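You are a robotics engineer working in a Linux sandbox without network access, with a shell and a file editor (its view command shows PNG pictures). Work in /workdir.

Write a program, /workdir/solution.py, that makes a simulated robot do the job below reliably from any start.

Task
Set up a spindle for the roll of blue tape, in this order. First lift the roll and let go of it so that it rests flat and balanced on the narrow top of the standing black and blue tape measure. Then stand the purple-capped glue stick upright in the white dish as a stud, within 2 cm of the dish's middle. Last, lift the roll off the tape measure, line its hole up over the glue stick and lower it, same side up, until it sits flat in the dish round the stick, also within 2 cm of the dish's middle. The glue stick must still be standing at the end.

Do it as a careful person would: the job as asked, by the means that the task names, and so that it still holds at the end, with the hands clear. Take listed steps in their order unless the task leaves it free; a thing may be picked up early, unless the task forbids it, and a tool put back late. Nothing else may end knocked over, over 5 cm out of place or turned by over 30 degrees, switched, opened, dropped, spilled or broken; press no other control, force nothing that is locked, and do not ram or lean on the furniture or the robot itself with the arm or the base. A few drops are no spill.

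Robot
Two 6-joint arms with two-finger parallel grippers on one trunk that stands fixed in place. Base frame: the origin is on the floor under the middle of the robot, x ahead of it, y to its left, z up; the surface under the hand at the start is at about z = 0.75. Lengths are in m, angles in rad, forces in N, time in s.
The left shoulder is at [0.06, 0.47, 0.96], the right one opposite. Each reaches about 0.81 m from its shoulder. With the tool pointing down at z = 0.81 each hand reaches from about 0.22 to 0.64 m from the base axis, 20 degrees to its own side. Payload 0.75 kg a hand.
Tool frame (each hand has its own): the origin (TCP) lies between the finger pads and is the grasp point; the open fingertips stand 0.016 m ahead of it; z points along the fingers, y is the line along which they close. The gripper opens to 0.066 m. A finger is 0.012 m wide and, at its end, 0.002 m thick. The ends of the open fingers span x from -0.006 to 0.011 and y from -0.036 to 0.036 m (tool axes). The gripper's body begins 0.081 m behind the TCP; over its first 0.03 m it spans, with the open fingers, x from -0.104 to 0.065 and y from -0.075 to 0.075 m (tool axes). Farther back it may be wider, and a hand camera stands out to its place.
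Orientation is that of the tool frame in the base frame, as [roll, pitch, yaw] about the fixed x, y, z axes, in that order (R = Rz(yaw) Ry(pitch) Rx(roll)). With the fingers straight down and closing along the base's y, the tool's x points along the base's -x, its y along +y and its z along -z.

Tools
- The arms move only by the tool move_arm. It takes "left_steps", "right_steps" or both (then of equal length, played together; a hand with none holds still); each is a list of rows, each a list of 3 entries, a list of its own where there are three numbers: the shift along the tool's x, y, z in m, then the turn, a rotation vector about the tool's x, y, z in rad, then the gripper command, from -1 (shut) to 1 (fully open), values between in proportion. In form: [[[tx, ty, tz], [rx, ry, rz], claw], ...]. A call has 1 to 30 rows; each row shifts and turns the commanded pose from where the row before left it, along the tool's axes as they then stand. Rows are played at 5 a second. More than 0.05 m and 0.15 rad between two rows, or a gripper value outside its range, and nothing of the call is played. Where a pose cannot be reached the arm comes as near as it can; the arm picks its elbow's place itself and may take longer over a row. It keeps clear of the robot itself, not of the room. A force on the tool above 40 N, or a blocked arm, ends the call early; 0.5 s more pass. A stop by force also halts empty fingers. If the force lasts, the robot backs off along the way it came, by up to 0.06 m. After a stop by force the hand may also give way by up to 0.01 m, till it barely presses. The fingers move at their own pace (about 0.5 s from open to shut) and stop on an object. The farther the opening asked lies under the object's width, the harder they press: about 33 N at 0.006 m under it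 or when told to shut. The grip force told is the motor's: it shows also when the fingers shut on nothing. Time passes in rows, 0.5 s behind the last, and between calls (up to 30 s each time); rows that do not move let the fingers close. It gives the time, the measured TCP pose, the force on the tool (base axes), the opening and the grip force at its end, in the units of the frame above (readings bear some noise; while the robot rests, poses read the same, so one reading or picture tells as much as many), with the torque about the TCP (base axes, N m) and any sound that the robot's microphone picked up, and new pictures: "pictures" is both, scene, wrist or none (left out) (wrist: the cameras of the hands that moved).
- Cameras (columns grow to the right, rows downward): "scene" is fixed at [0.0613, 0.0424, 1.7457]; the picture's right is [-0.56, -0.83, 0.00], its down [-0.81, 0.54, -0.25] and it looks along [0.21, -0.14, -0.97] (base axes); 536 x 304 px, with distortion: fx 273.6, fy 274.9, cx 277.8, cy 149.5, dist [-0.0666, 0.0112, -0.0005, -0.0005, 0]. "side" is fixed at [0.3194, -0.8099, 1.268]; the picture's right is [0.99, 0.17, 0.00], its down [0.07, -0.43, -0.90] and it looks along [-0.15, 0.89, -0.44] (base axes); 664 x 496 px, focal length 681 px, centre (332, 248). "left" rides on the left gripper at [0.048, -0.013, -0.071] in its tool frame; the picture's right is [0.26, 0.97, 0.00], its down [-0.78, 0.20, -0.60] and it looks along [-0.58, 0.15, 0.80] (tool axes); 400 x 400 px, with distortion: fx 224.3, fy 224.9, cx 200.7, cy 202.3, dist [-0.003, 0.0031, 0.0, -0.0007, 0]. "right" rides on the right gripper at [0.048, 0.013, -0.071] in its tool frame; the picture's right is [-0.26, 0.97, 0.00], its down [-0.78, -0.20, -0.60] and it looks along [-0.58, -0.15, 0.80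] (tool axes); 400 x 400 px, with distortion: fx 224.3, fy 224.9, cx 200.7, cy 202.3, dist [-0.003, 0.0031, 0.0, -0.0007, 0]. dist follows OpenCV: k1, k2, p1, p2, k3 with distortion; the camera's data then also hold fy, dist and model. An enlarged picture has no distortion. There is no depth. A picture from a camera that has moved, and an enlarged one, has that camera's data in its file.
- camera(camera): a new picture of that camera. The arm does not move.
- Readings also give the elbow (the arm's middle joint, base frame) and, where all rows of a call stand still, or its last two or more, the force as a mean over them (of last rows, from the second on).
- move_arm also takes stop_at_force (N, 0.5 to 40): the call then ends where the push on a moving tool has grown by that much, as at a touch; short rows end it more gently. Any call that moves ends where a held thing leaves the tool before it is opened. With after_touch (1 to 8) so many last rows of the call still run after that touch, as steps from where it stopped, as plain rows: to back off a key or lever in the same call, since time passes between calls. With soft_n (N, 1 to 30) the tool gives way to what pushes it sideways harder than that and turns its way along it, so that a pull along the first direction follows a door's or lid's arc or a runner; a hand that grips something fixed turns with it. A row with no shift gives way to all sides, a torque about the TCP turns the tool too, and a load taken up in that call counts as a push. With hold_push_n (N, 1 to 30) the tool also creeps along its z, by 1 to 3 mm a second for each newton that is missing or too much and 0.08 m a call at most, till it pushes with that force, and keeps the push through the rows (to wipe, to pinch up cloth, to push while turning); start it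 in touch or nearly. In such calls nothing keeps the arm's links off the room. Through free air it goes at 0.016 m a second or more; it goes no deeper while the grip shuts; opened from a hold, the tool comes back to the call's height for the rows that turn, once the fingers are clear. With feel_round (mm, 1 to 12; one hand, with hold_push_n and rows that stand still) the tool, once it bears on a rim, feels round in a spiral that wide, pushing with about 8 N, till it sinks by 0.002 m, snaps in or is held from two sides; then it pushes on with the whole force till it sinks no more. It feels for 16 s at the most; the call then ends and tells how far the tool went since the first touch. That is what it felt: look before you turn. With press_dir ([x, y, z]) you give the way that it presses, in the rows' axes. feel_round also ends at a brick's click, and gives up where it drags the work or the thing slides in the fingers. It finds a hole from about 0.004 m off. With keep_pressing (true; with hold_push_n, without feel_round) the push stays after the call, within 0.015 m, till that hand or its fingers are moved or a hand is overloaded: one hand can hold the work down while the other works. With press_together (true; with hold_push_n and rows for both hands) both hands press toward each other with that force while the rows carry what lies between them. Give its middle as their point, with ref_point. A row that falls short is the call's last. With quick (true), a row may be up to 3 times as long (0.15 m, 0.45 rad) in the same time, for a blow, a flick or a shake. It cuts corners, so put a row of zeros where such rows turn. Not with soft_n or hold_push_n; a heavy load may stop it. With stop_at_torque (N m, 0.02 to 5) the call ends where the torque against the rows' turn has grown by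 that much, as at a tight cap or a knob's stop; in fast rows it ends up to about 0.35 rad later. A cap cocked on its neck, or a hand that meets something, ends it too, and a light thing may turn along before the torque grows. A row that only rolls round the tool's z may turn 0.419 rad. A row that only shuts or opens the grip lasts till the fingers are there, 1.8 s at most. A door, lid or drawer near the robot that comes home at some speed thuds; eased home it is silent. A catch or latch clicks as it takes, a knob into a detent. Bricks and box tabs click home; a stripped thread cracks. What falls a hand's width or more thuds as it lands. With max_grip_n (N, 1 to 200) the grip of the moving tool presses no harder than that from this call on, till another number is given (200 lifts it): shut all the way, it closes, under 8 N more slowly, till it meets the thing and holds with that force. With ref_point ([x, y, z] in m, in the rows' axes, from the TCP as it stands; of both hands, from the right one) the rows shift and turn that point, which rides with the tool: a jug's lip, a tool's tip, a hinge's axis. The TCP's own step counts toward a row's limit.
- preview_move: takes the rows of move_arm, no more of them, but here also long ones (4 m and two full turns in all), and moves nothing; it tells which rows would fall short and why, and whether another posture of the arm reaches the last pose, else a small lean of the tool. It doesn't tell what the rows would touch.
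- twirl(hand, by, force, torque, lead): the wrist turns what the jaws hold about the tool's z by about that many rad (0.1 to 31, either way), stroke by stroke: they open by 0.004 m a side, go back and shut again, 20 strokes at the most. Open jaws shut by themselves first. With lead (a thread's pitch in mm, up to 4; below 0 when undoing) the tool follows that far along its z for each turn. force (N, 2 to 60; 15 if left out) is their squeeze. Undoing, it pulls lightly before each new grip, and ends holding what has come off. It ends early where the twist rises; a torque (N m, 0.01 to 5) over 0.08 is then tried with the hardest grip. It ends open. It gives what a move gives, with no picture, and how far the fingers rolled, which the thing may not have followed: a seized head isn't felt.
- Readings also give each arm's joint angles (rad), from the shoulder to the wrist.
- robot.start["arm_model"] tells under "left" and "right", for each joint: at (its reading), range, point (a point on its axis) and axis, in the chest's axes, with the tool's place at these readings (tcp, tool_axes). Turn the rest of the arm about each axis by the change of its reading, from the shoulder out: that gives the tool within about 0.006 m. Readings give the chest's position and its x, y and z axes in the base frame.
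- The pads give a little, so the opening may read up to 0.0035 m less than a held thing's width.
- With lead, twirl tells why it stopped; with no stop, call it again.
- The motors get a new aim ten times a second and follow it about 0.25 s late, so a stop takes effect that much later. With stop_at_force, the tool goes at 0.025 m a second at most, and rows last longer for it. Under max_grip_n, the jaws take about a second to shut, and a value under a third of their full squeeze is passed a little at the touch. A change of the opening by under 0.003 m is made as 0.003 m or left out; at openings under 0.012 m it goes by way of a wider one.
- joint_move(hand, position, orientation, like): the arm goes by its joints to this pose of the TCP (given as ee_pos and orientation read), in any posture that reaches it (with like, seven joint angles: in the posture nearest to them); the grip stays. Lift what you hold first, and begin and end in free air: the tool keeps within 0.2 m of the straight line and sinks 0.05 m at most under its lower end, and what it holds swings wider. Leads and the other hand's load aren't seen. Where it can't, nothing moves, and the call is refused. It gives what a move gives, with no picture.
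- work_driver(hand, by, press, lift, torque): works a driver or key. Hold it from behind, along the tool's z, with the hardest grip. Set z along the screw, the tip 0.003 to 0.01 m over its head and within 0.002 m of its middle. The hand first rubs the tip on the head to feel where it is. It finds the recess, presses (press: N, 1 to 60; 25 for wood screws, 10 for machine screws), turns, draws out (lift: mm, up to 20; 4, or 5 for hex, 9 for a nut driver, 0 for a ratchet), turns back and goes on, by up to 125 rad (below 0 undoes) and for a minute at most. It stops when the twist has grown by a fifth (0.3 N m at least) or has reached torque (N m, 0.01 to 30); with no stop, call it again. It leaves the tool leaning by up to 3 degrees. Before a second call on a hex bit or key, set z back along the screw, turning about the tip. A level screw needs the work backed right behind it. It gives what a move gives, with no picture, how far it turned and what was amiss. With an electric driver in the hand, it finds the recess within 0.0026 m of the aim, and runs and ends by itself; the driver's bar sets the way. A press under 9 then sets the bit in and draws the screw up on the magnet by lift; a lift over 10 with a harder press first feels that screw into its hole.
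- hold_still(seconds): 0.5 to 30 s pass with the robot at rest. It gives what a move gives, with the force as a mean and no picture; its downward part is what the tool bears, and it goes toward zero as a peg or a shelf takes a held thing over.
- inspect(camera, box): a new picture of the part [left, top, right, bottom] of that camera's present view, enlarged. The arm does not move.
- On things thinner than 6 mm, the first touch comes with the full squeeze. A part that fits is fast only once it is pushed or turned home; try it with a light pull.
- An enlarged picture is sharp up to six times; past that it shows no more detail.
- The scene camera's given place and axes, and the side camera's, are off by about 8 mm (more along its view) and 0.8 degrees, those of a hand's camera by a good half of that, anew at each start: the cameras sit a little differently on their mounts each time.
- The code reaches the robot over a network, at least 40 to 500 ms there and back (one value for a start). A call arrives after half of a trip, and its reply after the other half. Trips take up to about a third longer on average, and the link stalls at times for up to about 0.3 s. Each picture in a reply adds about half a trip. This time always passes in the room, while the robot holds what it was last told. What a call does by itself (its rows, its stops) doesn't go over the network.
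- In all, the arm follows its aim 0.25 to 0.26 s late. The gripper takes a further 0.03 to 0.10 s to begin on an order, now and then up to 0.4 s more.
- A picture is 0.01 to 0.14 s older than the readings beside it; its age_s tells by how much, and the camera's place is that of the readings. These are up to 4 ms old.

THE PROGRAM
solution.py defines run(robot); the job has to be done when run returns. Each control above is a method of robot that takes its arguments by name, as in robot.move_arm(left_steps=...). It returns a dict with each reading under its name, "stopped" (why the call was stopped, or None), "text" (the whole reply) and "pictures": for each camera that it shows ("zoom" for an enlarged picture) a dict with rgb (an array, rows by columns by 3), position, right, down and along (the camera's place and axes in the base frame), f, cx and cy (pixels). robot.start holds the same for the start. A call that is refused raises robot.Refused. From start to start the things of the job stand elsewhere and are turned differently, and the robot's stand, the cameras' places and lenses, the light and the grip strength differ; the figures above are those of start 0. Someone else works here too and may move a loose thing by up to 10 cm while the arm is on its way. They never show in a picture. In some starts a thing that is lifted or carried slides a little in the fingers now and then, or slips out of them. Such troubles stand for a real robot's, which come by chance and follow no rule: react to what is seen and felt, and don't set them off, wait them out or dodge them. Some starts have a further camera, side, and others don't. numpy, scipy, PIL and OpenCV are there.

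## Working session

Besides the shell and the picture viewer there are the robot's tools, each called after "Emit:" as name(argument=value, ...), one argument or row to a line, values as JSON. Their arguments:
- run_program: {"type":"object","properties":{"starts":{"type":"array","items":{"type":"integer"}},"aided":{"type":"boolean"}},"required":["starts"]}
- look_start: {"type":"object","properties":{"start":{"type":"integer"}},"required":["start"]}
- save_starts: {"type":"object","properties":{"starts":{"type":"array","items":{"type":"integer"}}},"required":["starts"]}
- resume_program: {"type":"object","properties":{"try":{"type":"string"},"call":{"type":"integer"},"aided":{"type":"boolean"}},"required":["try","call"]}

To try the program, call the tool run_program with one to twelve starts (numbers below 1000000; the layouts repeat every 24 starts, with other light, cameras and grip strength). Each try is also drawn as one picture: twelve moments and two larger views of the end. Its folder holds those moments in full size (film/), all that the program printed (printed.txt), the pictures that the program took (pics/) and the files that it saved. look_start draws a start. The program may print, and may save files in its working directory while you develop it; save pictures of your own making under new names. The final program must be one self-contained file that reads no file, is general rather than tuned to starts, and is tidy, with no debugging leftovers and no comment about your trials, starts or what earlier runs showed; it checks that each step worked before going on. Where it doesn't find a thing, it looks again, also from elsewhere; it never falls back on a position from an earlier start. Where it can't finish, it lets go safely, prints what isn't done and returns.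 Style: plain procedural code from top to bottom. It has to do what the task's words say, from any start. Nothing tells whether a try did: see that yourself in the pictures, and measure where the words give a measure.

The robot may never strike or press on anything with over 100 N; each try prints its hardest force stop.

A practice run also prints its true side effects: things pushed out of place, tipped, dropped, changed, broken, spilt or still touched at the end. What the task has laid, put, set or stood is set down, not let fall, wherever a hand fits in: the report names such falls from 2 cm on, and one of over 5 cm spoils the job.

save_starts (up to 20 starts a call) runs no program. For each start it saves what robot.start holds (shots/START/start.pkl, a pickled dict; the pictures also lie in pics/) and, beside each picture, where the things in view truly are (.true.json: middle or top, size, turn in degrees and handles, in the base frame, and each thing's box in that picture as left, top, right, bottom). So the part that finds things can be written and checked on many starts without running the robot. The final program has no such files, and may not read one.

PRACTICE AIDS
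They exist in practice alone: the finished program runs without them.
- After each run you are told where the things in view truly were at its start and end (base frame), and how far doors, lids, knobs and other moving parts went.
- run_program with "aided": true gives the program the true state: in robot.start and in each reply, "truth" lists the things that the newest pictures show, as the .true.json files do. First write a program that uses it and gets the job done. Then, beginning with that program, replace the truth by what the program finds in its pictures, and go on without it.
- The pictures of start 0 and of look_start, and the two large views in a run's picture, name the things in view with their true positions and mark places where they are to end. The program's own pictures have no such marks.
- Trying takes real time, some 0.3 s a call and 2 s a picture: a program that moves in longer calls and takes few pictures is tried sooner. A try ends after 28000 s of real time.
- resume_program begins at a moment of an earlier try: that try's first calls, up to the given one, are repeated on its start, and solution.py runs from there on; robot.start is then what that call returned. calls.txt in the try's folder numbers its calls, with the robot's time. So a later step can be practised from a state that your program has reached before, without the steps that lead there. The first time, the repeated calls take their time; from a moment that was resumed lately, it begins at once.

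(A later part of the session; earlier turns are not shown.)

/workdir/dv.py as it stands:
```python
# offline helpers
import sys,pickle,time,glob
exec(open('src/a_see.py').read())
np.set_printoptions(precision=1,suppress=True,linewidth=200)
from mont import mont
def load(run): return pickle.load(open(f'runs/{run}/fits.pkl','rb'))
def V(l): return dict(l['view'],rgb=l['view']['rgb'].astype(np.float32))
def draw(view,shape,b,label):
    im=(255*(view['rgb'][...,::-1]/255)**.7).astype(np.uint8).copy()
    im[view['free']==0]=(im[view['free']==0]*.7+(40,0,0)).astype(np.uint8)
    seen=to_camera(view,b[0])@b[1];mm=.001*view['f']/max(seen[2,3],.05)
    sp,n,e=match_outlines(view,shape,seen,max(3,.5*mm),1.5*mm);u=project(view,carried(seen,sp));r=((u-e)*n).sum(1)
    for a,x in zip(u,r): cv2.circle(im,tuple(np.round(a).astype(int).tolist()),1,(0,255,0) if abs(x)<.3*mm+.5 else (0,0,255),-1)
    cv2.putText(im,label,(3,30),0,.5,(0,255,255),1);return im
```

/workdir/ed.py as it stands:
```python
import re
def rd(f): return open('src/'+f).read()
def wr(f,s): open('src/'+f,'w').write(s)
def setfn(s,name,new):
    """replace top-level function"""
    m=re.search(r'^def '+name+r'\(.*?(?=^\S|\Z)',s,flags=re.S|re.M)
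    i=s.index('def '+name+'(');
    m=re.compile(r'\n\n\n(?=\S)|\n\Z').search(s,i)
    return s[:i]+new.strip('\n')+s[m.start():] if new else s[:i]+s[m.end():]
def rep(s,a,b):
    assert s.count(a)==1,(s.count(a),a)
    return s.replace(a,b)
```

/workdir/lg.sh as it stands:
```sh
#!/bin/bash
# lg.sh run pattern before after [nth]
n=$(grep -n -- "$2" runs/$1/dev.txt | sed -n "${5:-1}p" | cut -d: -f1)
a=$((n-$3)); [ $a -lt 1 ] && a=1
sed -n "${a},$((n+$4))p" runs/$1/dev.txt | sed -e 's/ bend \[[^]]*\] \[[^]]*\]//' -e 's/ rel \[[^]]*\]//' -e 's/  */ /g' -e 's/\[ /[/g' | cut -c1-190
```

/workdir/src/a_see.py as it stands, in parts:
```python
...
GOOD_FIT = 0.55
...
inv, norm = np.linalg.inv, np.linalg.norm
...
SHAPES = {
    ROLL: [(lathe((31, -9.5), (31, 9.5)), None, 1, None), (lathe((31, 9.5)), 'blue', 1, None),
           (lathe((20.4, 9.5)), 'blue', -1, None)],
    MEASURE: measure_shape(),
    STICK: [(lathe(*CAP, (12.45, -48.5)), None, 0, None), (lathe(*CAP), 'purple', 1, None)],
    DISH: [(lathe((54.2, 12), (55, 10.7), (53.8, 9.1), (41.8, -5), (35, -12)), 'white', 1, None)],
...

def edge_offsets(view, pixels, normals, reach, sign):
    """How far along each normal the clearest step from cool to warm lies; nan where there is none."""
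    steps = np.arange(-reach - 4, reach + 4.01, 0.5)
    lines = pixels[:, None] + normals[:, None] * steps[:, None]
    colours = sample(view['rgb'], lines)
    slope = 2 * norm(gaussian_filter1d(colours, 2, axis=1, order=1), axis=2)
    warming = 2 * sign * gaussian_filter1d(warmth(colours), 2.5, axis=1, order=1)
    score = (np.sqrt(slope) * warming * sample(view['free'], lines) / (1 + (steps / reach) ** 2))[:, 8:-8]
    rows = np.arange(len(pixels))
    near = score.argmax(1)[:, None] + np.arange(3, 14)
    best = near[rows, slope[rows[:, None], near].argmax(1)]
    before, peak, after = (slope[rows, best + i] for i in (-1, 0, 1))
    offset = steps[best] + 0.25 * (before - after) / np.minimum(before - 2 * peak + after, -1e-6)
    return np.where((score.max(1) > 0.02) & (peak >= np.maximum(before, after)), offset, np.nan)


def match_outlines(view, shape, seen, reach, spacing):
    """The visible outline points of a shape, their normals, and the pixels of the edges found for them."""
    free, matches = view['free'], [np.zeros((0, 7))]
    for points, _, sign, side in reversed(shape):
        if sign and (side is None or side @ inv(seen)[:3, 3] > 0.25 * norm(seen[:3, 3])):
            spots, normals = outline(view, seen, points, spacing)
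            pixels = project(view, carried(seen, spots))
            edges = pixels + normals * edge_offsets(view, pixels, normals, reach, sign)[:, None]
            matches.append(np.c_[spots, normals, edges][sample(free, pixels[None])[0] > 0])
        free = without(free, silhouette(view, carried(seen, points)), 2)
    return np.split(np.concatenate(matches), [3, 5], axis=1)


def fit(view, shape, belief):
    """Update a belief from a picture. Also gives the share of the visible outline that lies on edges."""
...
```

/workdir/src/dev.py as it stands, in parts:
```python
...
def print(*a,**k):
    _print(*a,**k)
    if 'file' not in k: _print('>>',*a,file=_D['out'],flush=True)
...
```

```bash
cd /workdir; ls runs/013_start1 runs/013_start1/film | head -60; for s in 1 2; do echo == $s; grep -n '^>>\|STOPPED\|SOUND' runs/013_start$s/dev.txt | cut -c1-200; done
```

```text
runs/013_start1:
calls.txt
d000.jpg
d001.jpg
d002.jpg
d003.jpg
d004.jpg
d005.jpg
d006.jpg
d007.jpg
d008.jpg
d009.jpg
d010.jpg
d011.jpg
d012.jpg
d013.jpg
d014.jpg
d015.jpg
d016.jpg
d017.jpg
d018.jpg
d019.jpg
d020.jpg
d021.jpg
d022.jpg
d023.jpg
d024.jpg
d025.jpg
d026.jpg
d027.jpg
d028.jpg
d029.jpg
d030.jpg
d031.jpg
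d032.jpg
d033.jpg
d034.jpg
d035.jpg
d036.jpg
d037.jpg
d038.jpg
d039.jpg
d040.jpg
d041.jpg
d042.jpg
d043.jpg
d044.jpg
d045.jpg
d046.jpg
d047.jpg
d048.jpg
d049.jpg
d050.jpg
d051.jpg
d052.jpg
d053.jpg
d054.jpg
d055.jpg
d056.jpg
d057.jpg
== 1
18:>> roll by left cost 2.01 lean 25
78:>> NO NEAR SIGHTING
86:>> touch at -3.4
99:>> Trying again: the roll is not where it should be.
112:>> roll by left cost 0.00 lean 0
176:>> touch at -2.7
189:>> roll put on tape measure: off [-1.2 -2.  -2.4] mm, tilt 2.6
199:>> glue stick by right cost 0.00 lean 0
268:>> touch at 1.5
283:>> glue stick put on dish: off [-0.1  0.3  1.6] mm, tilt 0.3
293:>> roll by left cost 0.17 lean 5
338:>> touch at 1.4
355:>> roll put on None: off [ 0.  -3.3  2.3] mm, tilt 0.3
368:>> roll by right cost 0.00 lean 0
432:>> touch at 1.1
451:>> roll put on glue stick: off [0.9 0.6 1.2] mm, tilt 0.2
470:>> done 3
== 2
20:>> roll by left cost 0.78 lean 20
80:>> touch at -1.9
91:>> roll put on tape measure: off [ 1.  -0.5 -1.5] mm, tilt 0.5
102:>> glue stick by right cost 0.00 lean 0
168:>> touch at 1.8
182:>> glue stick put on dish: off [-1.3  1.1  1.7] mm, tilt 0.6
196:>> roll by left cost 0.17 lean 5
246:>> touch at -1.6
264:>> roll put on None: off [ 0.5 -2.2 -1.3] mm, tilt 0.4
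289:>> roll by right cost 0.00 lean 0
355:>> touch at 0.3
369:>> Trying again: the glue stick is not where it should be.
400:>> roll by right cost 0.00 lean 0
449:>> touch at -2.2
465:>> roll put on None: off [ 0.8  1.5 -2.1] mm, tilt 0.3
481:>> roll by left cost 0.88 lean 10
541:>> touch at -1.9
552:>> roll put on tape measure: off [ 1.2 -0.5 -1.3] mm, tilt 0.1
566:>> glue stick by right cost 0.00 lean 0
631:>> touch at 2.2
644:>> glue stick put on dish: off [-1.2  0.7  1.9] mm, tilt 0.6
658:>> roll by left cost 0.17 lean 5
704:>> touch at -1.4
721:>> roll put on None: off [-0.2 -0.5 -0.8] mm, tilt 0.1
737:>> roll by right cost 0.17 lean 0
808:>> touch at 0.8
824:>> roll put on glue stick: off [1.4 0.7 1.6] mm, tilt 0.8
855:>> DEMOTED 3 0
856:>> roll by right cost 0.00 lean 0
908:>> touch at -1.8
925:>> roll put on None: off [ 0.1  1.8 -1.5] mm, tilt 0.1
941:>> roll by left cost 0.91 lean 0
980:   STOPPED stopped in row 6 (left hand): the held thing left the tool; the commanded pose is now the measured one | clock: 851.8 left_ee_pos: [0.4002, 0.24, 0.913] left_orientation: [3.129, 0.047,
981:>> Trying again: the roll is not in the fingers.
1004:>> roll by left cost 1.04 lean 0
1059:>> touch at -1.8
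1071:>> roll put on tape measure: off [ 1.9 -0.4 -1.1] mm, tilt 0.6
1085:>> glue stick by right cost 0.00 lean 0
1150:>> touch at 1.6
1164:>> glue stick put on dish: off [-0.3  0.8  1.6] mm, tilt 0.5
1178:>> roll by left cost 0.17 lean 5
1226:>> touch at -1.6
1243:>> roll put on None: off [-0.6  0.  -1.1] mm, tilt 0.2
1265:>> roll by right cost 0.17 lean 0
1332:>> touch at 1.2
1348:>> roll put on glue stick: off [1.6 1.3 1.5] mm, tilt 1.0
1364:>> done 3
```

```bash
cd /workdir; ./lg.sh 013_start1 "NO NEAR" 32 36; echo; ./lg.sh 013_start2 "glue stick is not where" 16 32; echo;  ./lg.sh 013_start2 "DEMOTED" 36 1
```

```text
c44 t60 rise l at [328.6 -118.1 787.7] err [0.1 -0.2 -0.3] rot [0.2 0.1 0. ] gap 60.8 F [2.3 -0.6 -9.1]
c45 t61 rise l at [328. -120.5 797.3] err [2.1 -1.7 1.7] rot [-0.4 -0.4 0.1] gap 60.8 F [13.2 0.2 -8.7]
c46 t62 rise l at [327.4 -117.9 815.7] err [-0.5 -1.2 0.9] rot [-0.1 -0. -0.2] gap 60.8 F [16.8 0.6 -8.6]
c47 t64 rise l at [328. -116.2 832.6] err [-1.8 0.1 -3.1] rot [-0.1 0.5 -0.2] gap 60.8 F [-1.1 -0.7 -9.1]
c48 t65 rise l at [330.1 -116.8 852.2] err [-0.4 1.7 -0.4] rot [0.1 -0.1 0.5] gap 60.8 F [-0.9 -0.3 -9.5]
c49 t66 rise l at [329.7 -117.5 872. ] err [0.1 1.1 -0.2] rot [-0.1 -0. 0.3] gap 60.8 F [2.4 -0.3 -8.9]
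c50 t68 rise l at [328.6 -118.6 892.3] err [0.6 -0.4 0.3] rot [0.2 0. -0.3] gap 60.8 F [-1. 1.1 -9.9]
 fit18 c51 check_grasp roll q=0.84 pose [1.2 -0.2 13.1] tilt 155.3 d [-0.1 0.1 0.2] T[51] [328. -122. 872.] tilt 1 yaw -163.0
c52 t73 travel l at [420.6 248.4 915.7] err [1.2 -5.5 7. ] rot [-2.3 -1.6 -0. ] gap 60.8 F [16. -0. -4.7]
 fit19 c53 check_grasp roll q=0.89 pose [1.2 -0.2 13. ] tilt 155.3 d [0. 0. -0.] T[53] [417. 242. 896.] tilt 3 yaw -141.0
 fit20 c55 search tape measure q=0.15 pose [418.6 176.3 783. ] tilt 0.0 d [-2.9 -1. -2.8] T[55] [420. 124. 783.] tilt 1 yaw 1.0
 fit21 c55 search tape measure q=0.16 pose [399.8 187.1 783. ] tilt 0.0 d [1.2 1. -0.5] T[55] [420. 124. 783.] tilt 1 yaw 1.0
 fit22 c55 search tape measure q=0.23 pose [436.9 165.4 783. ] tilt 0.0 d [-1.6 2.7 -0.4] T[55] [420. 124. 783.] tilt 1 yaw 1.0
 fit23 c56 search tape measure q=0.14 pose [429.7 139. 783. ] tilt 0.0 d [7.6 1.4 -6.4] T[56] [420. 124. 783.] tilt 1 yaw 1.0
 fit24 c56 search tape measure q=0.20 pose [421.4 176.3 783. ] tilt 0.0 d [2. -3.1 2.4] T[56] [420. 124. 783.] tilt 1 yaw 1.0
 fit25 c56 search tape measure q=0.16 pose [406.4 187.3 783. ] tilt 0.0 d [12.8 7.9 -1.9] T[56] [420. 124. 783.] tilt 1 yaw 1.0
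 fit26 c57 search tape measure q=0.18 pose [418. 176.6 783. ] tilt 0.0 d [-3.2 0. -2.9] T[57] [420. 124. 783.] tilt 1 yaw 1.0
 fit27 c57 search tape measure q=0.16 pose [404.4 193.6 783. ] tilt 0.0 d [2.8 1.1 0.3] T[57] [420. 124. 783.] tilt 1 yaw 1.0
 fit28 c57 search tape measure q=0.20 pose [431.4 136.6 783. ] tilt 0.0 d [-0.7 -2.7 0.1] T[57] [420. 124. 783.] tilt 1 yaw 1.0
c58 t79 travel l at [349.8 95.7 918.3] err [-2.9 3.1 9.6] rot [0.7 -0.7 0.4] gap 60.8 F [-15.1 0.5 -1. ]
 fit29 c59 check_grasp roll q=0.88 pose [1.3 -0.2 13. ] tilt 155.3 d [0.1 0. -0. ] T[59] [351. 90. 901.] tilt 2 yaw -140.0
 fit30 c61 search tape measure q=0.66 pose [413.3 134.8 783. ] tilt 0.0 d [-2. -3.6 -0.4] T[61] [420. 124. 783.] tilt 1 yaw 1.0
 fit31 c61 search tape measure q=0.15 pose [424.6 119.4 783. ] tilt 0.0 d [-2. 0.9 0.9] T[61] [420. 124. 783.] tilt 1 yaw 1.0
 fit32 c61 search tape measure q=0.25 pose [445.1 128.3 783. ] tilt 0.0 d [-0.5 -2.1 -3.8] T[61] [420. 124. 783.] tilt 1 yaw 1.0
c62 t84 travel l at [410.2 137.9 908.9] err [0.5 -2.7 -0.9] rot [-0. 0.2 -0.4] gap 60.8 F [-11.6 -2. 0.2]
c63 t85 sink l at [414.1 137.7 894. ] err [3.5 -0.2 5.1] rot [-0.4 -0.6 -0.2] gap 60.8 F [3. -1.3 5.8]
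c64 t86 sink l at [412.7 141.6 884.6] err [-0.2 1.7 -0.2] rot [0. -0.3 0.3] gap 60.8 F [2.2 0.8 6.1]
 fit33 c65 check_grasp roll q=0.89 pose [1.4 -0.2 13. ] tilt 155.2 d [0. -0. -0.] T[65] [411. 135. 865.] tilt 1 yaw -140.0
 fit34 c66 follow tape measure q=0.12 pose [414.7 133. 783. ] tilt 0.0 d [-4.4 -1.8 1.6] T[66] [420. 124. 783.] tilt 1 yaw 1.0
c67 t89 sink l at [411.8 139.8 868.1] err [0.4 -0.2 0.3] rot [0.1 0.3 -0.2] gap 60.8 F [3.2 0.5 5.6]
 fit35 c68 check_grasp roll q=0.89 pose [1.4 -0.2 13. ] tilt 155.2 d [0. -0. 0.] T[68] [410. 133. 849.] tilt 1 yaw -141.0
 fit36 c69 follow tape measure q=0.21 pose [416. 132.2 783. ] tilt 0.0 d [-6.4 -1.2 1.9] T[69] [420. 124. 783.] tilt 1 yaw 1.0
>> NO NEAR SIGHTING
c70 t92 lower short -0.2 l at [411.9 139.8 855.9] err [0.5 -0.2 8.1] rot [-0. 0.3 -0. ] gap 60.8 F [2.1 0.5 6.1]
c71 t93 lower short -0.7 l at [411.7 139.6 851.7] err [0.4 -0.4 3.9] rot [0. 0.4 -0.1] gap 60.8 F [3.4 -0.2 5.9]
c72 t94 lower short 0.4 l at [410.9 140.2 848.6] err [-0.6 -0.6 0.8] rot [-0. 0.3 -0.2] gap 60.8 F [2.1 -0.6 5.9]
c73 t95 lower short -0.1 l at [411.5 139.7 845. ] err [0.2 -0.5 -2.8] rot [-0. 0.3 -0.1] gap 60.8 F [2.2 0.4 6.6]
c74 t96 lower short 3.4 l at [412.4 139.1 844.9] err [1.3 -0.3 -2.9] rot [-0. -0.2 -0.2] gap 60.8 F [2.2 -0.6 8.4]
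c75 t97 lower short 3.1 l at [413.2 138.8 844.5] err [2.1 0. -3.3] rot [0.2 -0.4 -0.2] gap 60.8 F [-4.9 0.4 11.5]
c76 t98 put short -4.1 l at [413.2 139.1 844.4] err [1.9 0.2 -3.4] rot [0.4 -0.3 -0.3] gap 60.8 F [-4.1 -1.1 4.6]
>> touch at -3.4
c78 t101 rise l at [409.5 142.2 840. ] err [-2.3 -0.2 -4.9] rot [-0. 0.6 -0.1] gap 65.9 F [0.8 -0.4 1. ]
c79 t102 rise l at [409.3 141.8 840.1] err [-2.1 -0.6 -3.9] rot [-0.1 0.6 -0.2] gap 65.9 F [-4.3 -1.4 -1.1]
c80 t104 rise l at [409.9 141.9 840.4] err [-1.8 -0.2 -3.7] rot [-0.1 0.5 0. ] gap 65.9 F [0.1 0.2 -3.5]
c81 t105 rise l at [410.8 142.4 840.6] err [-1.5 0.8 -3.8] rot [0.2 0.4 -0.1] gap 65.9 F [-2.1 -0.6 -5.4]
c82 t106 rise l at [411.3 141.5 841.2] err [-0.5 0.5 -3.4] rot [0.1 0.2 0.2] gap 65.9 F [5.4 0.8 -7. ]
c83 t107 rise l at [411.3 141.6 842.9] err [-0.5 0.6 -2.3] rot [-0.1 0.3 0.4] gap 65.9 F [-2. 0.3 -9.6]
c84 t108 rise l at [411.6 140.6 847.6] err [0.4 0.1 0.7] rot [-0. 0.1 0.1] gap 65.9 F [-1.3 0.3 -9.9]
c85 t109 rise l at [411.2 140.5 853.9] err [0.1 -0.3 -0.4] rot [0. -0.1 -0.1] gap 65.9 F [-0.7 1.7 -10.1]
c86 t110 rise l at [411.2 140.8 867.1] err [-0.1 -0.1 0.2] rot [0.1 -0.1 -0.2] gap 65.9 F [-1.1 0.3 -9.8]
c87 t112 rise l at [410.7 140.9 887.4] err [-0.5 -0.3 0.3] rot [0. -0.1 -0.2] gap 65.9 F [-1. 0.9 -9.8]
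c88 t113 rise l at [411.2 140.6 895.2] err [0.1 -0.2 -0.2] rot [0. -0.1 -0.2] gap 65.9 F [-1.2 0.4 -10.1]
 fit37 c89 confirm roll q=0.21 pose [412.6 127.9 818.5] tilt 1.4 d [1.6 -8.5 4.2] T[89] [329. 183. 759.] tilt 180 yaw -115.0
>> Trying again: the roll is not where it should be.
c92 t121 travel l at [297.4 498.4 1026.5] err [-2.8 -1.3 -3.5] rot [-2.1 -0.1 0. ] gap 65.9 F [2.8 -1. -7.5]
 fit38 c94 search dish q=1.00 pose [467. -159.4 762. ] tilt 0.1 d [0.2 -0.4 5.2] T[94] [461. -161. 762.] tilt 0 yaw -146.0
 fit39 c94 search dish q=1.00 pose [473.4 -147.4 762. ] tilt 0.1 d [-12.7 -15.7 8.2] T[94] [461. -161. 762.] tilt 0 yaw -146.0
 fit40 c94 search dish q=1.00 pose [452.7 -155.8 762. ] tilt 0.1 d [-13.9 16.2 2.7] T[94] [461. -161. 762.] tilt 0 yaw -146.0
 fit41 c95 search glue stick q=0.94 pose [406.3 -273.2 798.5] tilt 0.0 d [-2. -1.1 -0.5] T[95] [402. -278. 798.] tilt 0 yaw -79.0
 fit42 c95 search glue stick q=0.93 pose [406.4 -285.9 798.5] tilt 0.0 d [13.6 6.3 2.1] T[95] [402. -278. 798.] tilt 0 yaw -79.0
 fit43 c95 search glue stick q=0.94 pose [404.4 -258.7 798.5] tilt 0.0 d [-21.4 -7.1 -3.8] T[95] [402. -278. 798.] tilt 0 yaw -79.0
 fit44 c96 search roll q=0.94 pose [337.3 188.4 759.5] tilt 0.0 d [-0.6 -0.9 -4.2] T[96] [329. 183. 759.] tilt 180 yaw -115.0
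 fit45 c96 search roll q=0.31 pose [342.5 176.1 826. ] tilt 0.8 d [1.5 1.7 6.6] T[96] [329. 183. 759.] tilt 180 yaw -115.0
 fit46 c97 search tape measure q=0.68 pose [428. 127.4 783. ] tilt 0.0 d [-0.5 -2.1 -4.3] T[97] [420. 124. 783.] tilt 1 yaw 1.0
 fit47 c97 search tape measure q=0.38 pose [429.2 142.3 783. ] tilt 0.0 d [-5.6 -1.3 0.7] T[97] [420. 124. 783.] tilt 1 yaw 1.0
 fit48 c97 search tape measure q=0.24 pose [434.7 113.1 783. ] tilt 0.0 d [-1.7 0.2 1.2] T[97] [420. 124. 783.] tilt 1 yaw 1.0
>> roll by left cost 0.00 lean 0
c98 t129 travel l at [340.2 194.1 903.1] err [-3. 6.1 5.1] rot [1.1 0. 0.9] gap 65.9 F [-13.9 0.5 -0.6]
 fit49 c100 search roll q=0.97 pose [327.1 181.9 759.4] tilt 0.0 d [-1.7 -1.5 8.4] T[100] [329. 183. 759.] tilt 180 yaw -115.0

c314 t313 lower short 3.4 r at [325. -167.1 780.8] err [0.5 -0.2 0.3] rot [0.3 -0.5 0.1] gap 59.0 F [3.8 0.4 17. ]
c315 t313 put short -4.0 r at [325. -167. 780.8] err [0.6 -0.2 0.3] rot [0.3 -0.5 0.1] gap 59.0 F [3.6 0.3 8.5]
>> touch at 0.3
c317 t317 rise r at [323.5 -168.4 780.9] err [-2.1 -0.1 -4. ] rot [0. 0.5 -0.4] gap 66.0 F [0.1 -0.4 0.3]
c318 t318 rise r at [323. -169.4 781. ] err [-3.1 -0.4 -3.9] rot [-0.3 0.9 -0.1] gap 66.0 F [-7.3 -0.8 -1.6]
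c319 t318 rise r at [322.5 -168.8 781.1] err [-3. 0.4 -3.9] rot [-0.1 0.9 -0.2] gap 66.0 F [2.8 0.6 -3.8]
c320 t319 rise r at [323.4 -167.6 781.1] err [-1.5 0.5 -4. ] rot [-0. 0.4 0.3] gap 66.0 F [5.4 0.3 -6.6]
c321 t320 rise r at [324.5 -166.5 784.4] err [0. 0.4 -0.7] rot [0. 0. 0.2] gap 66.0 F [6.4 0.8 -6.9]
c322 t321 rise r at [324.9 -166.1 787.6] err [0.6 0.4 -0.8] rot [-0. -0.3 0.1] gap 66.0 F [2.6 1.5 -9.4]
c323 t322 rise r at [324.7 -168.6 794.4] err [-1.4 -1.1 0.1] rot [0.2 0.2 -0.2] gap 66.0 F [-1.6 0.2 -8.9]
c324 t323 rise r at [326.1 -167.7 807.6] err [0.2 -1.6 -0.3] rot [0. 0.3 -0.3] gap 66.0 F [-1. -0.6 -10.1]
c325 t324 rise r at [324.4 -166.7 827.3] err [-0.2 0.4 -0.3] rot [-0.1 -0.3 -0. ] gap 66.0 F [2.1 0.3 -9.1]
c326 t326 rise r at [323.5 -166.5 847.5] err [-0.6 1.2 0.2] rot [0.1 0.3 0.2] gap 66.0 F [-0.5 0.5 -9. ]
c327 t327 rise r at [324.3 -166.5 867.8] err [-0.1 0.6 0.3] rot [-0. -0.2 0. ] gap 66.0 F [-0.4 0.3 -9.5]
c328 t328 rise r at [325.4 -166.9 887.9] err [0.3 -0.5 0.1] rot [-0. -0.2 -0.3] gap 66.0 F [0. 1.2 -8.9]
 fit126 c329 confirm glue stick q=0.54 pose [329.9 -167.6 807. ] tilt 1.4 d [1.2 0.5 -1.2] T[329] [321. -173. 806.] tilt 0 yaw -100.0
>> Trying again: the glue stick is not where it should be.
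c332 t335 travel r at [300.9 -500.6 1028.1] err [1. -0.5 -1.9] rot [1.7 0.3 0.3] gap 66.0 F [1.6 0.4 -8.7]
 fit127 c334 search dish q=0.89 pose [317. -180.2 761.9] tilt 0.0 d [-1.6 3.9 16.5] T[334] [321. -175. 762.] tilt 0 yaw 123.0
 fit128 c334 search dish q=0.87 pose [295.3 -193. 761.9] tilt 0.0 d [33.5 4.1 16.2] T[334] [321. -175. 762.] tilt 0 yaw 123.0
 fit129 c334 search dish q=0.88 pose [314.9 -201.8 761.9] tilt 0.0 d [16.7 -19.9 20.3] T[334] [321. -175. 762.] tilt 0 yaw 123.0
 fit130 c335 search glue stick q=0.52 pose [315.7 -181.2 806. ] tilt 0.0 d [1.7 -2.5 -1.4] T[335] [321. -173. 806.] tilt 0 yaw -100.0
 fit131 c335 search glue stick q=0.51 pose [323.8 -187.2 806. ] tilt 0.0 d [-4. -16.2 1.6] T[335] [321. -173. 806.] tilt 0 yaw -100.0
 fit132 c335 search glue stick q=0.45 pose [313.8 -168.8 806. ] tilt 0.0 d [-5.3 14.5 -4.7] T[335] [321. -173. 806.] tilt 0 yaw -100.0
 fit133 c336 search glue stick q=0.19 pose [633.3 -60.5 798.5] tilt 0.0 d [2.1 -0.4 0.4] T[336] [321. -173. 806.] tilt 0 yaw -100.0
 fit134 c336 search glue stick q=0.17 pose [650.4 -67.1 798.5] tilt 0.0 d [-1.9 -1.1 0.7] T[336] [321. -173. 806.] tilt 0 yaw -100.0
 fit135 c336 search glue stick q=0.20 pose [615.6 -70. 798.5] tilt 0.0 d [1.1 1.9 -0.8] T[336] [321. -173. 806.] tilt 0 yaw -100.0
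 fit136 c337 search glue stick q=0.52 pose [315.5 -179.7 806. ] tilt 0.0 d [0.7 -1. -1.5] T[337] [321. -173. 806.] tilt 0 yaw -100.0
 fit137 c337 search glue stick q=0.43 pose [326. -179.7 806. ] tilt 0.0 d [-12.6 -8.5 -0.2] T[337] [321. -173. 806.] tilt 0 yaw -100.0
 fit138 c337 search glue stick q=0.54 pose [313.5 -190. 806. ] tilt 0.0 d [11.2 -12.1 1. ] T[337] [321. -173. 806.] tilt 0 yaw -100.0
 fit139 c338 search glue stick q=0.26 pose [314.9 -218.7 762. ] tilt 90.0 d [-0.1 -0.1 1.1] T[338] [321. -173. 806.] tilt 0 yaw -100.0
 fit140 c338 search glue stick q=0.23 pose [291.2 -209.7 762. ] tilt 90.0 d [1.1 -0.5 0.1] T[338] [321. -173. 806.] tilt 0 yaw -100.0
 fit141 c338 search glue stick q=0.23 pose [336.2 -213.6 762. ] tilt 90.0 d [-0.8 1.4 -1.2] T[338] [321. -173. 806.] tilt 0 yaw -100.0
 fit142 c339 search glue stick q=0.22 pose [306.2 -216. 762. ] tilt 90.0 d [7.6 9.4 -0.7] T[339] [321. -173. 806.] tilt 0 yaw -100.0
 fit143 c339 search glue stick q=0.18 pose [326.8 -218. 762. ] tilt 90.0 d [-0.7 0.3 1.5] T[339] [321. -173. 806.] tilt 0 yaw -100.0
 fit144 c339 search glue stick q=0.18 pose [342.2 -206.3 762. ] tilt 90.0 d [-0.1 0.4 0.1] T[339] [321. -173. 806.] tilt 0 yaw -100.0
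 fit145 c340 search glue stick q=0.26 pose [314.9 -218.8 762. ] tilt 90.0 d [-0.4 -0.1 0.4] T[340] [321. -173. 806.] tilt 0 yaw -100.0
 fit146 c340 search glue stick q=0.21 pose [291. -209.9 762. ] tilt 90.0 d [0.8 -0.5 1.1] T[340] [321. -173. 806.] tilt 0 yaw -100.0
 fit147 c340 search glue stick q=0.23 pose [336.2 -213.7 762. ] tilt 90.0 d [-0.7 1.4 -1.6] T[340] [321. -173. 806.] tilt 0 yaw -100.0
 fit148 c341 search roll q=1.00 pose [318.8 -178.7 767. ] tilt 0.0 d [-0.1 -1.2 1.5] T[341] [323. -172. 767.] tilt 0 yaw 121.0
 fit149 c341 search roll q=1.00 pose [318.8 -163.9 767. ] tilt 0.0 d [-11.1 16.5 -1.6] T[341] [323. -172. 767.] tilt 0 yaw 121.0
 fit150 c342 search tape measure q=0.69 pose [398.7 279.9 783. ] tilt 0.0 d [3. -1.2 2.5] T[342] [409. 287. 783.] tilt 1 yaw 142.0
 fit151 c342 search tape measure q=0.14 pose [403.7 293.3 783. ] tilt 0.0 d [-1.6 0.8 1. ] T[342] [409. 287. 783.] tilt 1 yaw 142.0
 fit152 c342 search tape measure q=0.24 pose [385.9 269.5 783. ] tilt 0.0 d [0.3 -1. -0.5] T[342] [409. 287. 783.] tilt 1 yaw 142.0
 fit153 c344 search glue stick q=0.88 pose [307.5 -158. 806. ] tilt 0.0 d [0.4 5.9 5.4] T[344] [321. -173. 806.] tilt 0 yaw -100.0
 fit154 c344 search glue stick q=0.82 pose [305.1 -145.8 798.5] tilt 0.0 d [-0.1 -6.1 9.3] T[344] [321. -173. 806.] tilt 0 yaw -100.0
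 fit155 c344 search glue stick q=0.93 pose [307.6 -169.1 806. ] tilt 0.0 d [-2.2 10.6 -0.6] T[344] [321. -173. 806.] tilt 0 yaw -100.0
>> roll by right cost 0.00 lean 0
c345 t344 travel r at [321.5 -181.7 911.7] err [-1.4 -4. 6.2] rot [-1.1 0. -0.8] gap 66.0 F [-13.4 -0.3 -1.5]

c720 t719 rise r at [325.1 -167.4 872.9] err [0.3 -0.8 -0.1] rot [-0.1 -0.2 -0.1] gap 66.0 F [-0.4 0.3 -10.2]
c721 t720 rise r at [324.6 -166.9 893.2] err [0.3 -0.1 0.7] rot [0. 0.2 -0.2] gap 66.0 F [0.6 -0. -9.3]
 fit285 c722 confirm glue stick q=0.59 pose [332.4 -169.6 806.7] tilt 0.2 d [0.3 0.2 -0.7] T[722] [321. -173. 806.] tilt 0 yaw -100.0
 fit286 c722 confirm roll q=0.93 pose [333.8 -168.9 768.6] tilt 0.8 d [-1.2 -0.3 -0.9] T[722] [323. -173. 767.] tilt 0 yaw 145.0
 fit287 c722 confirm dish q=0.99 pose [332.8 -170.1 761.5] tilt 2.1 d [0.4 -0.4 0.5] T[722] [321. -175. 762.] tilt 0 yaw 123.0
>> roll put on glue stick: off [1.4 0.7 1.6] mm, tilt 0.8
c723 t724 travel r at [299.3 -499.8 1025.4] err [-0.7 0.1 -4.6] rot [2.3 0.3 0.4] gap 66.0 F [1. 0.6 -7.9]
 fit288 c725 search dish q=0.89 pose [317. -180.2 761.9] tilt 0.0 d [-1.5 3.8 16.4] T[725] [321. -175. 762.] tilt 0 yaw 123.0
 fit289 c725 search dish q=0.89 pose [315. -201.7 761.9] tilt 0.0 d [16.8 -20. 20.2] T[725] [321. -175. 762.] tilt 0 yaw 123.0
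 fit290 c725 search dish q=0.86 pose [295.3 -193. 761.9] tilt 0.0 d [33.7 4.1 16.2] T[725] [321. -175. 762.] tilt 0 yaw 123.0
 fit291 c726 search glue stick q=0.50 pose [315.7 -181.1 806. ] tilt 0.0 d [1.5 -2.1 -1.2] T[726] [321. -173. 806.] tilt 0 yaw -100.0
 fit292 c726 search glue stick q=0.53 pose [325.9 -181. 806. ] tilt 0.0 d [-11.6 -9.9 0.3] T[726] [321. -173. 806.] tilt 0 yaw -100.0
 fit293 c726 search glue stick q=0.48 pose [313.8 -168.8 806. ] tilt 0.0 d [-5.5 14.7 -4.8] T[726] [321. -173. 806.] tilt 0 yaw -100.0
 fit294 c727 search glue stick q=0.54 pose [316. -181.2 806. ] tilt 0.0 d [1.4 -1.8 -1.3] T[727] [321. -173. 806.] tilt 0 yaw -100.0
 fit295 c727 search glue stick q=0.48 pose [326.2 -181.1 806. ] tilt 0.0 d [-11.6 -9.7 0.2] T[727] [321. -173. 806.] tilt 0 yaw -100.0
 fit296 c727 search glue stick q=0.46 pose [313.9 -168.9 806. ] tilt 0.0 d [-5.5 14.9 -4.9] T[727] [321. -173. 806.] tilt 0 yaw -100.0
 fit297 c728 search glue stick q=0.15 pose [666.9 -71.6 798.5] tilt 0.0 d [7.2 -5.9 -0.6] T[728] [321. -173. 806.] tilt 0 yaw -100.0
 fit298 c728 search glue stick q=0.29 pose [612.3 -62. 798.5] tilt 0.0 d [0.4 1.7 0.1] T[728] [321. -173. 806.] tilt 0 yaw -100.0
 fit299 c728 search glue stick q=0.18 pose [627.4 -68.3 798.5] tilt 0.0 d [0.4 1.7 -0.2] T[728] [321. -173. 806.] tilt 0 yaw -100.0
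 fit300 c729 search glue stick q=0.24 pose [312.6 -219.7 762. ] tilt 90.0 d [-0.8 -1.2 1.8] T[729] [321. -173. 806.] tilt 0 yaw -100.0
 fit301 c729 search glue stick q=0.25 pose [333.4 -215.3 762. ] tilt 90.0 d [-13.3 -1.9 0.6] T[729] [321. -173. 806.] tilt 0 yaw -100.0
 fit302 c729 search glue stick q=0.23 pose [315.8 -196.5 769.5] tilt 90.0 d [-0.9 -0.1 -1.5] T[729] [321. -173. 806.] tilt 0 yaw -100.0
 fit303 c730 search glue stick q=0.22 pose [291.1 -209.9 762. ] tilt 90.0 d [0.3 -0.3 -0.3] T[730] [321. -173. 806.] tilt 0 yaw -100.0
 fit304 c730 search glue stick q=0.23 pose [326.8 -218.9 762. ] tilt 90.0 d [-0.5 -0.2 0.9] T[730] [321. -173. 806.] tilt 0 yaw -100.0
 fit305 c730 search glue stick q=0.22 pose [312.5 -221.1 762. ] tilt 90.0 d [2.8 -1.2 0.7] T[730] [321. -173. 806.] tilt 0 yaw -100.0
 fit306 c731 search glue stick q=0.27 pose [314.2 -219.6 762. ] tilt 90.0 d [0.8 -0.1 1. ] T[731] [321. -173. 806.] tilt 0 yaw -100.0
 fit307 c731 search glue stick q=0.18 pose [337.9 -214.3 762. ] tilt 90.0 d [-0.8 0. -0.6] T[731] [321. -173. 806.] tilt 0 yaw -100.0
 fit308 c731 search glue stick q=0.24 pose [320.2 -196.4 769.5] tilt 90.0 d [0.2 0.5 -1. ] T[731] [321. -173. 806.] tilt 0 yaw -100.0
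 fit309 c732 search roll q=0.97 pose [318.7 -178.9 767. ] tilt 0.0 d [-0.6 -0.8 1.4] T[732] [323. -173. 767.] tilt 0 yaw 145.0
 fit310 c732 search roll q=0.97 pose [318.7 -164.1 767. ] tilt 0.0 d [-11.6 16.9 -1.8] T[732] [323. -173. 767.] tilt 0 yaw 145.0
 fit311 c733 search tape measure q=0.71 pose [400.9 281.9 783. ] tilt 0.0 d [-1.5 -1. 3.4] T[733] [408. 287. 783.] tilt 1 yaw 141.0
 fit312 c733 search tape measure q=0.22 pose [389.6 269.8 783. ] tilt 0.0 d [2.3 -0.2 0. ] T[733] [408. 287. 783.] tilt 1 yaw 141.0
 fit313 c733 search tape measure q=0.18 pose [402.7 297.5 783. ] tilt 0.0 d [1.4 0.6 4.5] T[733] [408. 287. 783.] tilt 1 yaw 141.0
 fit314 c735 search glue stick q=0.94 pose [307.6 -159.6 806. ] tilt 0.0 d [0.3 6.3 6.3] T[735] [321. -173. 806.] tilt 0 yaw -100.0
 fit315 c735 search glue stick q=0.81 pose [305.1 -146.8 798.5] tilt 0.0 d [-0.2 -5.8 9.3] T[735] [321. -173. 806.] tilt 0 yaw -100.0
 fit316 c735 search glue stick q=0.69 pose [302.2 -131.3 798.5] tilt 0.0 d [-0.9 -10.8 8.3] T[735] [321. -173. 806.] tilt 0 yaw -100.0
>> DEMOTED 3 0
>> roll by right cost 0.00 lean 0
```

```bash
cd /workdir; R=runs/013_start1; python3 mont.py v/a.png 4 1 $R/d020.jpg $R/d026.jpg $R/d030.jpg $R/d034.jpg $R/d036.jpg $R/d037.jpg; R=runs/013_start2; python3 mont.py v/b.png 4 1 $R/d126.jpg $R/d285.jpg $R/d130.jpg $R/d155.jpg $R/d314.jpg $R/d286.jpg; cat mont.py
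```

```text
import sys,cv2,numpy as np
def mont(files,out,cols,scale=1.0,labels=None):
    ims=[cv2.imread(f) if isinstance(f,str) else f for f in files]
    ims=[cv2.resize(i,None,fx=scale,fy=scale,interpolation=cv2.INTER_AREA if scale<1 else cv2.INTER_CUBIC) for i in ims]
    h=max(i.shape[0] for i in ims);w=max(i.shape[1] for i in ims)
    rows=(len(ims)+cols-1)//cols
    M=np.zeros((rows*h,cols*w,3),np.uint8)
    for k,i in enumerate(ims):
        r,c=divmod(k,cols)
        M[r*h:r*h+i.shape[0],c*w:c*w+i.shape[1]]=i
        if labels: cv2.putText(M,str(labels[k]),(c*w+3,r*h+14),0,0.5,(0,255,0),1)
    cv2.imwrite(out,M)
if __name__=='__main__':
    mont(sys.argv[4:],sys.argv[1],int(sys.argv[2]),float(sys.argv[3]),[f.split('/')[-1][:-4] for f in sys.argv[4:]])
```

View /workdir/v/a.png

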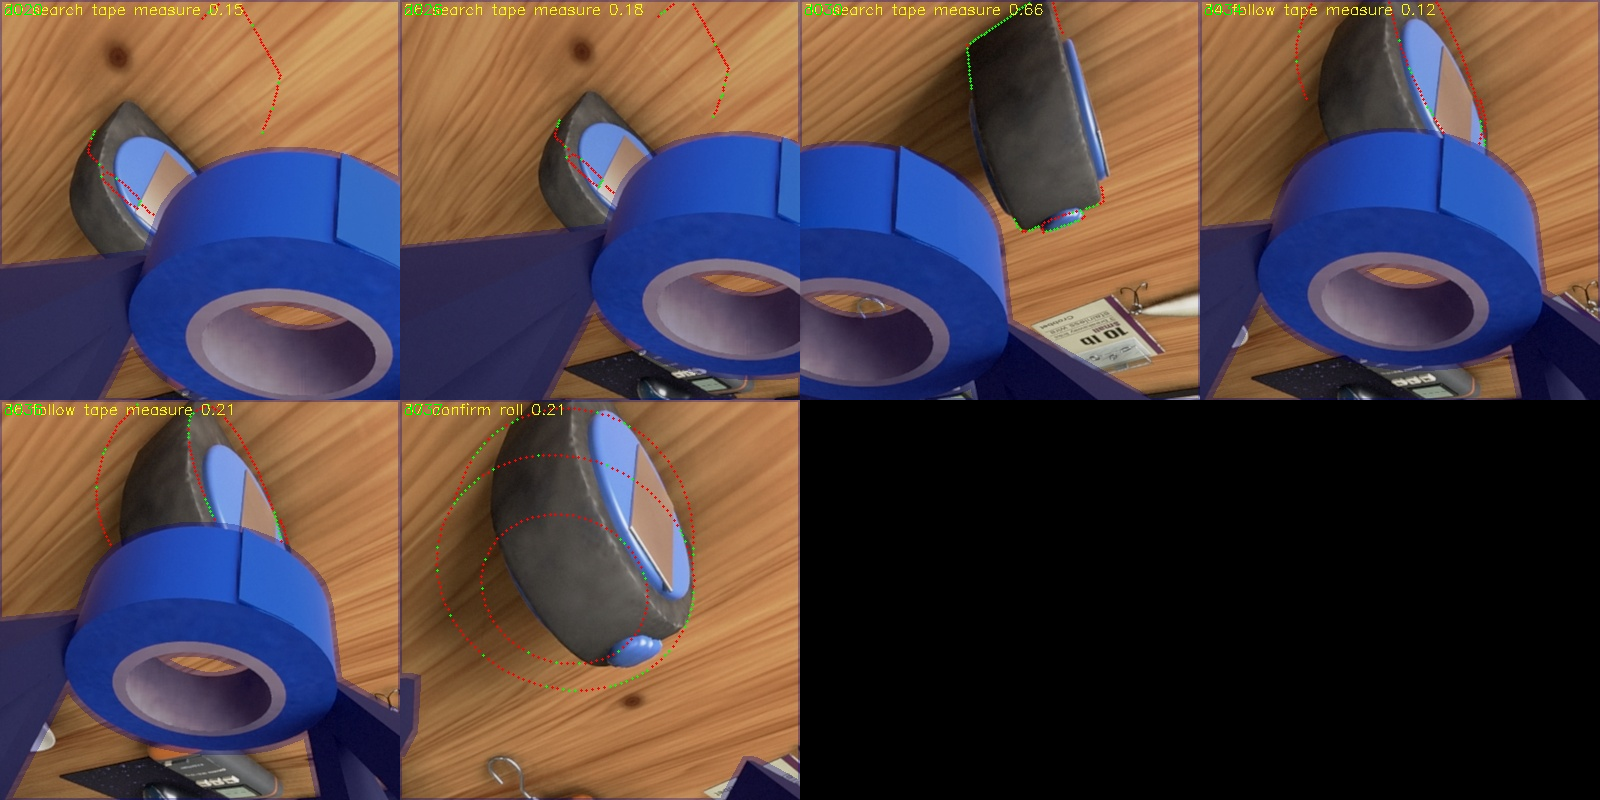

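View /workdir/v/b.png

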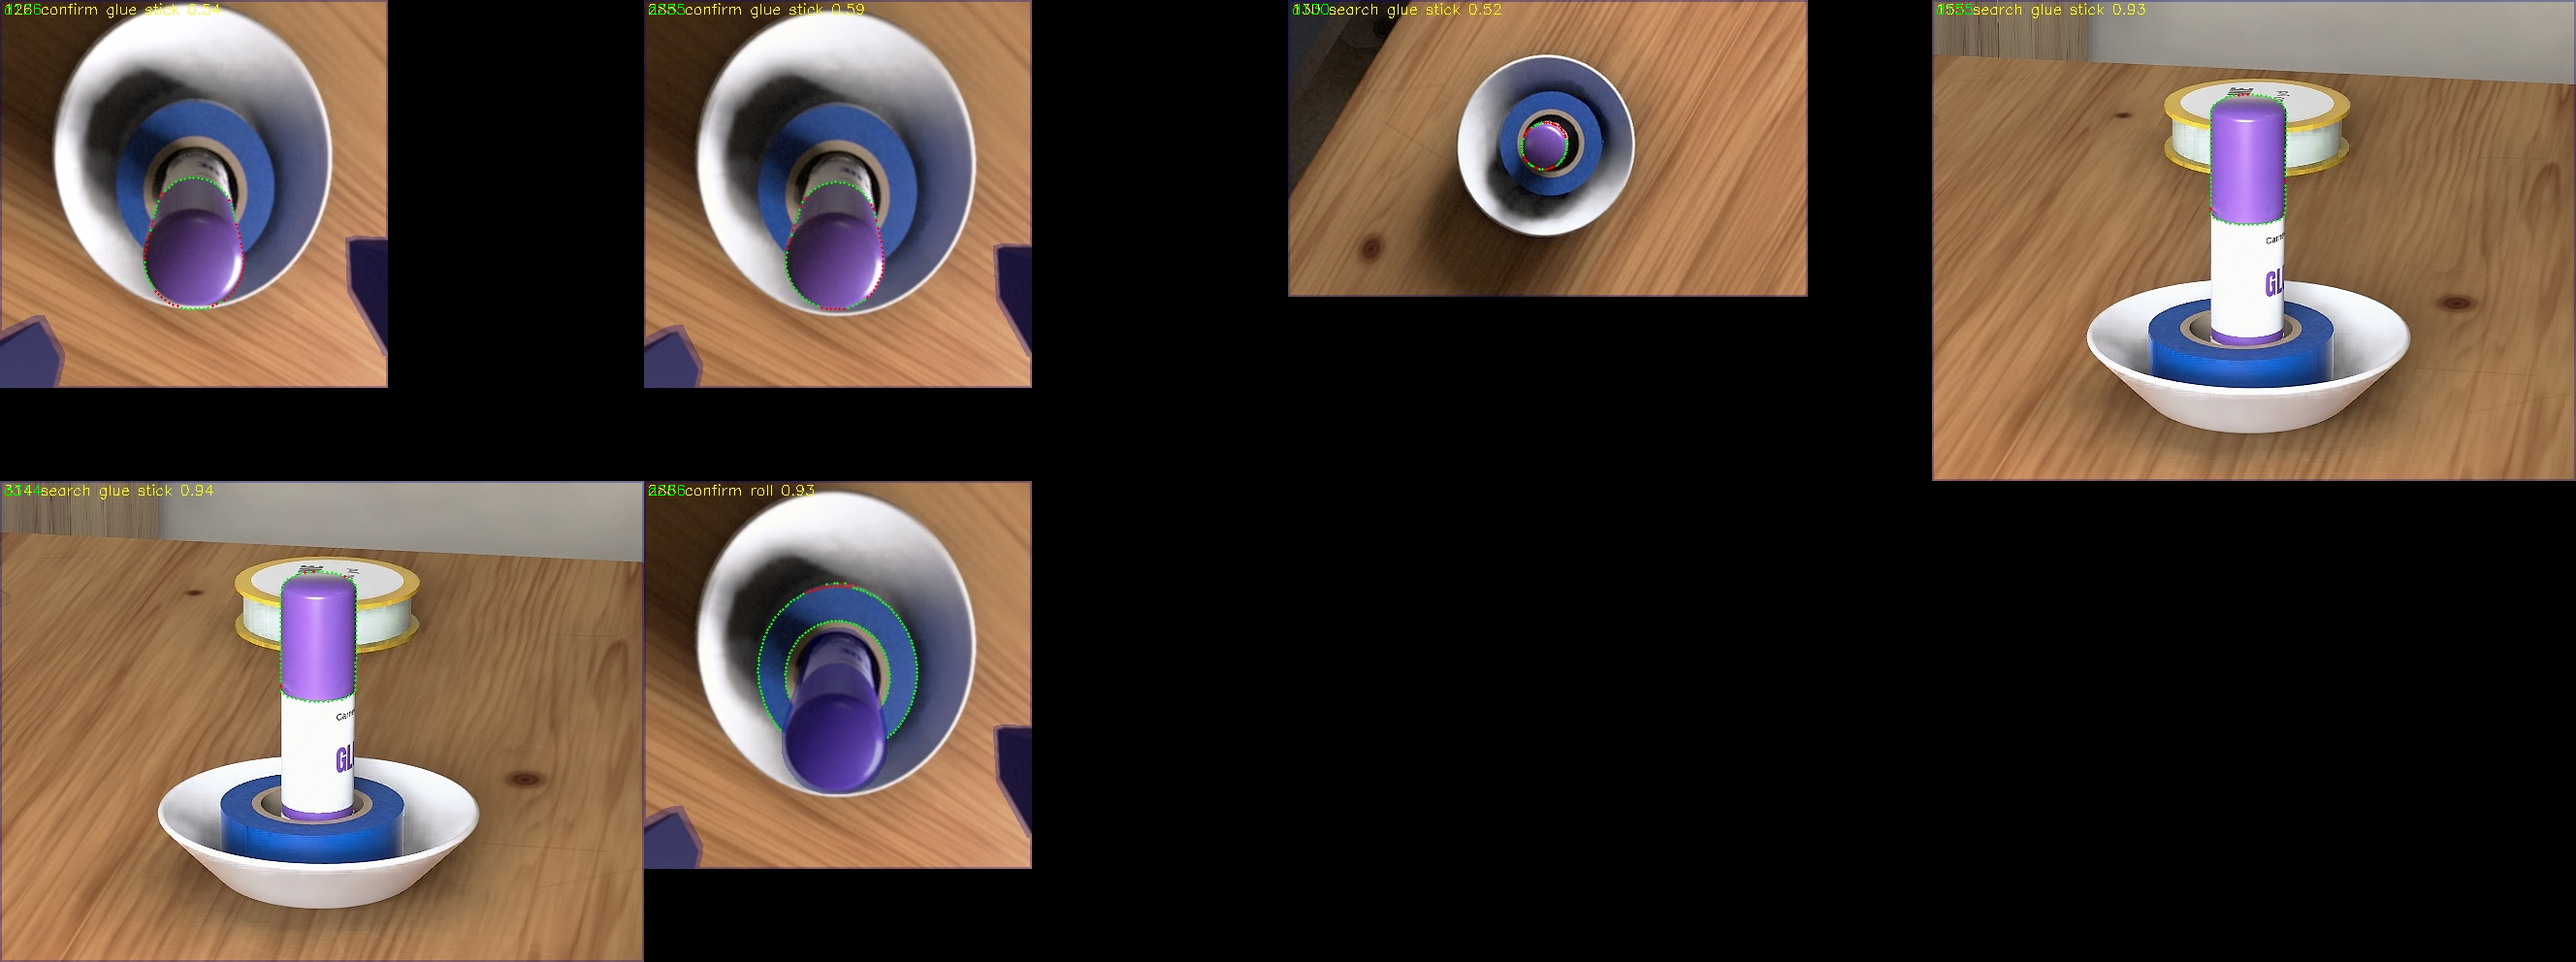

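```bash
cd /workdir; cp src/a_see.py src/a_see.v1; cp src/b_act.py src/b_act.v1
cat > e1.py <<'E'
exec(open('ed.py').read())
s=rd('a_see.py')
s=setfn(s,'warmth','''
def warmth(rgb, colour=None):
    """High on the wooden table, lower on white, black and blue; for purple, low on purple alone."""
    return np.log(rgb + 8) @ ((-1, 2, -1) if colour == 'purple' else (1, 0, -1))
''')
s=rep(s,"def edge_offsets(view, pixels, normals, reach, sign):","def edge_offsets(view, pixels, normals, reach, colour, sign):")
s=rep(s,"gaussian_filter1d(warmth(colours), 2.5","gaussian_filter1d(warmth(colours, colour), 2.5")
s=rep(s,"for points, _, sign, side in reversed(shape):","for points, colour, sign, side in reversed(shape):")
s=rep(s,"edge_offsets(view, pixels, normals, reach, sign)[:, None]","edge_offsets(view, pixels, normals, reach, colour, sign)[:, None]")
wr('a_see.py',s)
E
python3 e1.py
cat > refit.py <<'E'
# refit logged fits: python3 refit.py name who runs...
exec(open('dv.py').read())
name,who=sys.argv[1],sys.argv[2].split(',')
rows=[]
for run in sys.argv[3:]:
    for l in load(run):
        if l['name']!=name or l['who'] not in who: continue
        sh=l['shape'] or SHAPES[name]
        b,q=fit(V(l),sh,l['prior'])
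        v=l['view'];rel=inv(v['base']@b[0])@b[1];rel0=inv(v['base']@l['post'][0])@l['post'][1]
        d=(rel-rel0)[:3,3]*1e3
        rows.append((l['share'],q))
        if abs(q-l['share'])>.12 or (q>.5 and norm(d)>1.5): print(run,l['k'],l['who'],f"{l['share']:.2f} -> {q:.2f}",d)
r=np.array(rows);print(len(r),r.mean(0),(r>GOOD_FIT).mean(0))
E
time python3 refit.py "glue stick" follow,confirm,check_grasp 013_start{1,2,3,6,8} 2>&1 | tail -60
```

```text
013_start1 86 follow 0.72 -> 0.90 [-0.3 -0.1  0.5]
013_start1 87 follow 0.74 -> 0.94 [-0.3 -0.1  0.2]
013_start1 89 check_grasp 0.57 -> 0.95 [-0.1 -0.  -0.1]
013_start1 94 check_grasp 0.80 -> 0.98 [-0.   0.  -0.4]
013_start1 142 follow 0.74 -> 0.94 [-0. -0. -0.]
013_start2 46 follow 0.71 -> 0.95 [-0.4 -0.   0.2]
013_start2 47 follow 0.74 -> 0.95 [-0.3 -0.1  0.2]
013_start2 49 check_grasp 0.73 -> 0.96 [-0. -0. -0.]
013_start2 126 confirm 0.54 -> 0.89 [-0.5 -0.   0.7]
013_start2 285 confirm 0.59 -> 0.85 [-0.   0.1 -0.2]
013_start2 483 confirm 0.65 -> 0.90 [-0.   0.1 -0.2]
013_start6 108 check_grasp 0.59 -> 0.77 [-0.1 -0.   0.7]
013_start8 125 confirm 0.73 -> 0.90 [ 0.  -0.  -0.7]
91 [0.8 0.9] [0.9 0.9]
real	0m4.548s
user	0m7.298s
sys	0m0.713s
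```

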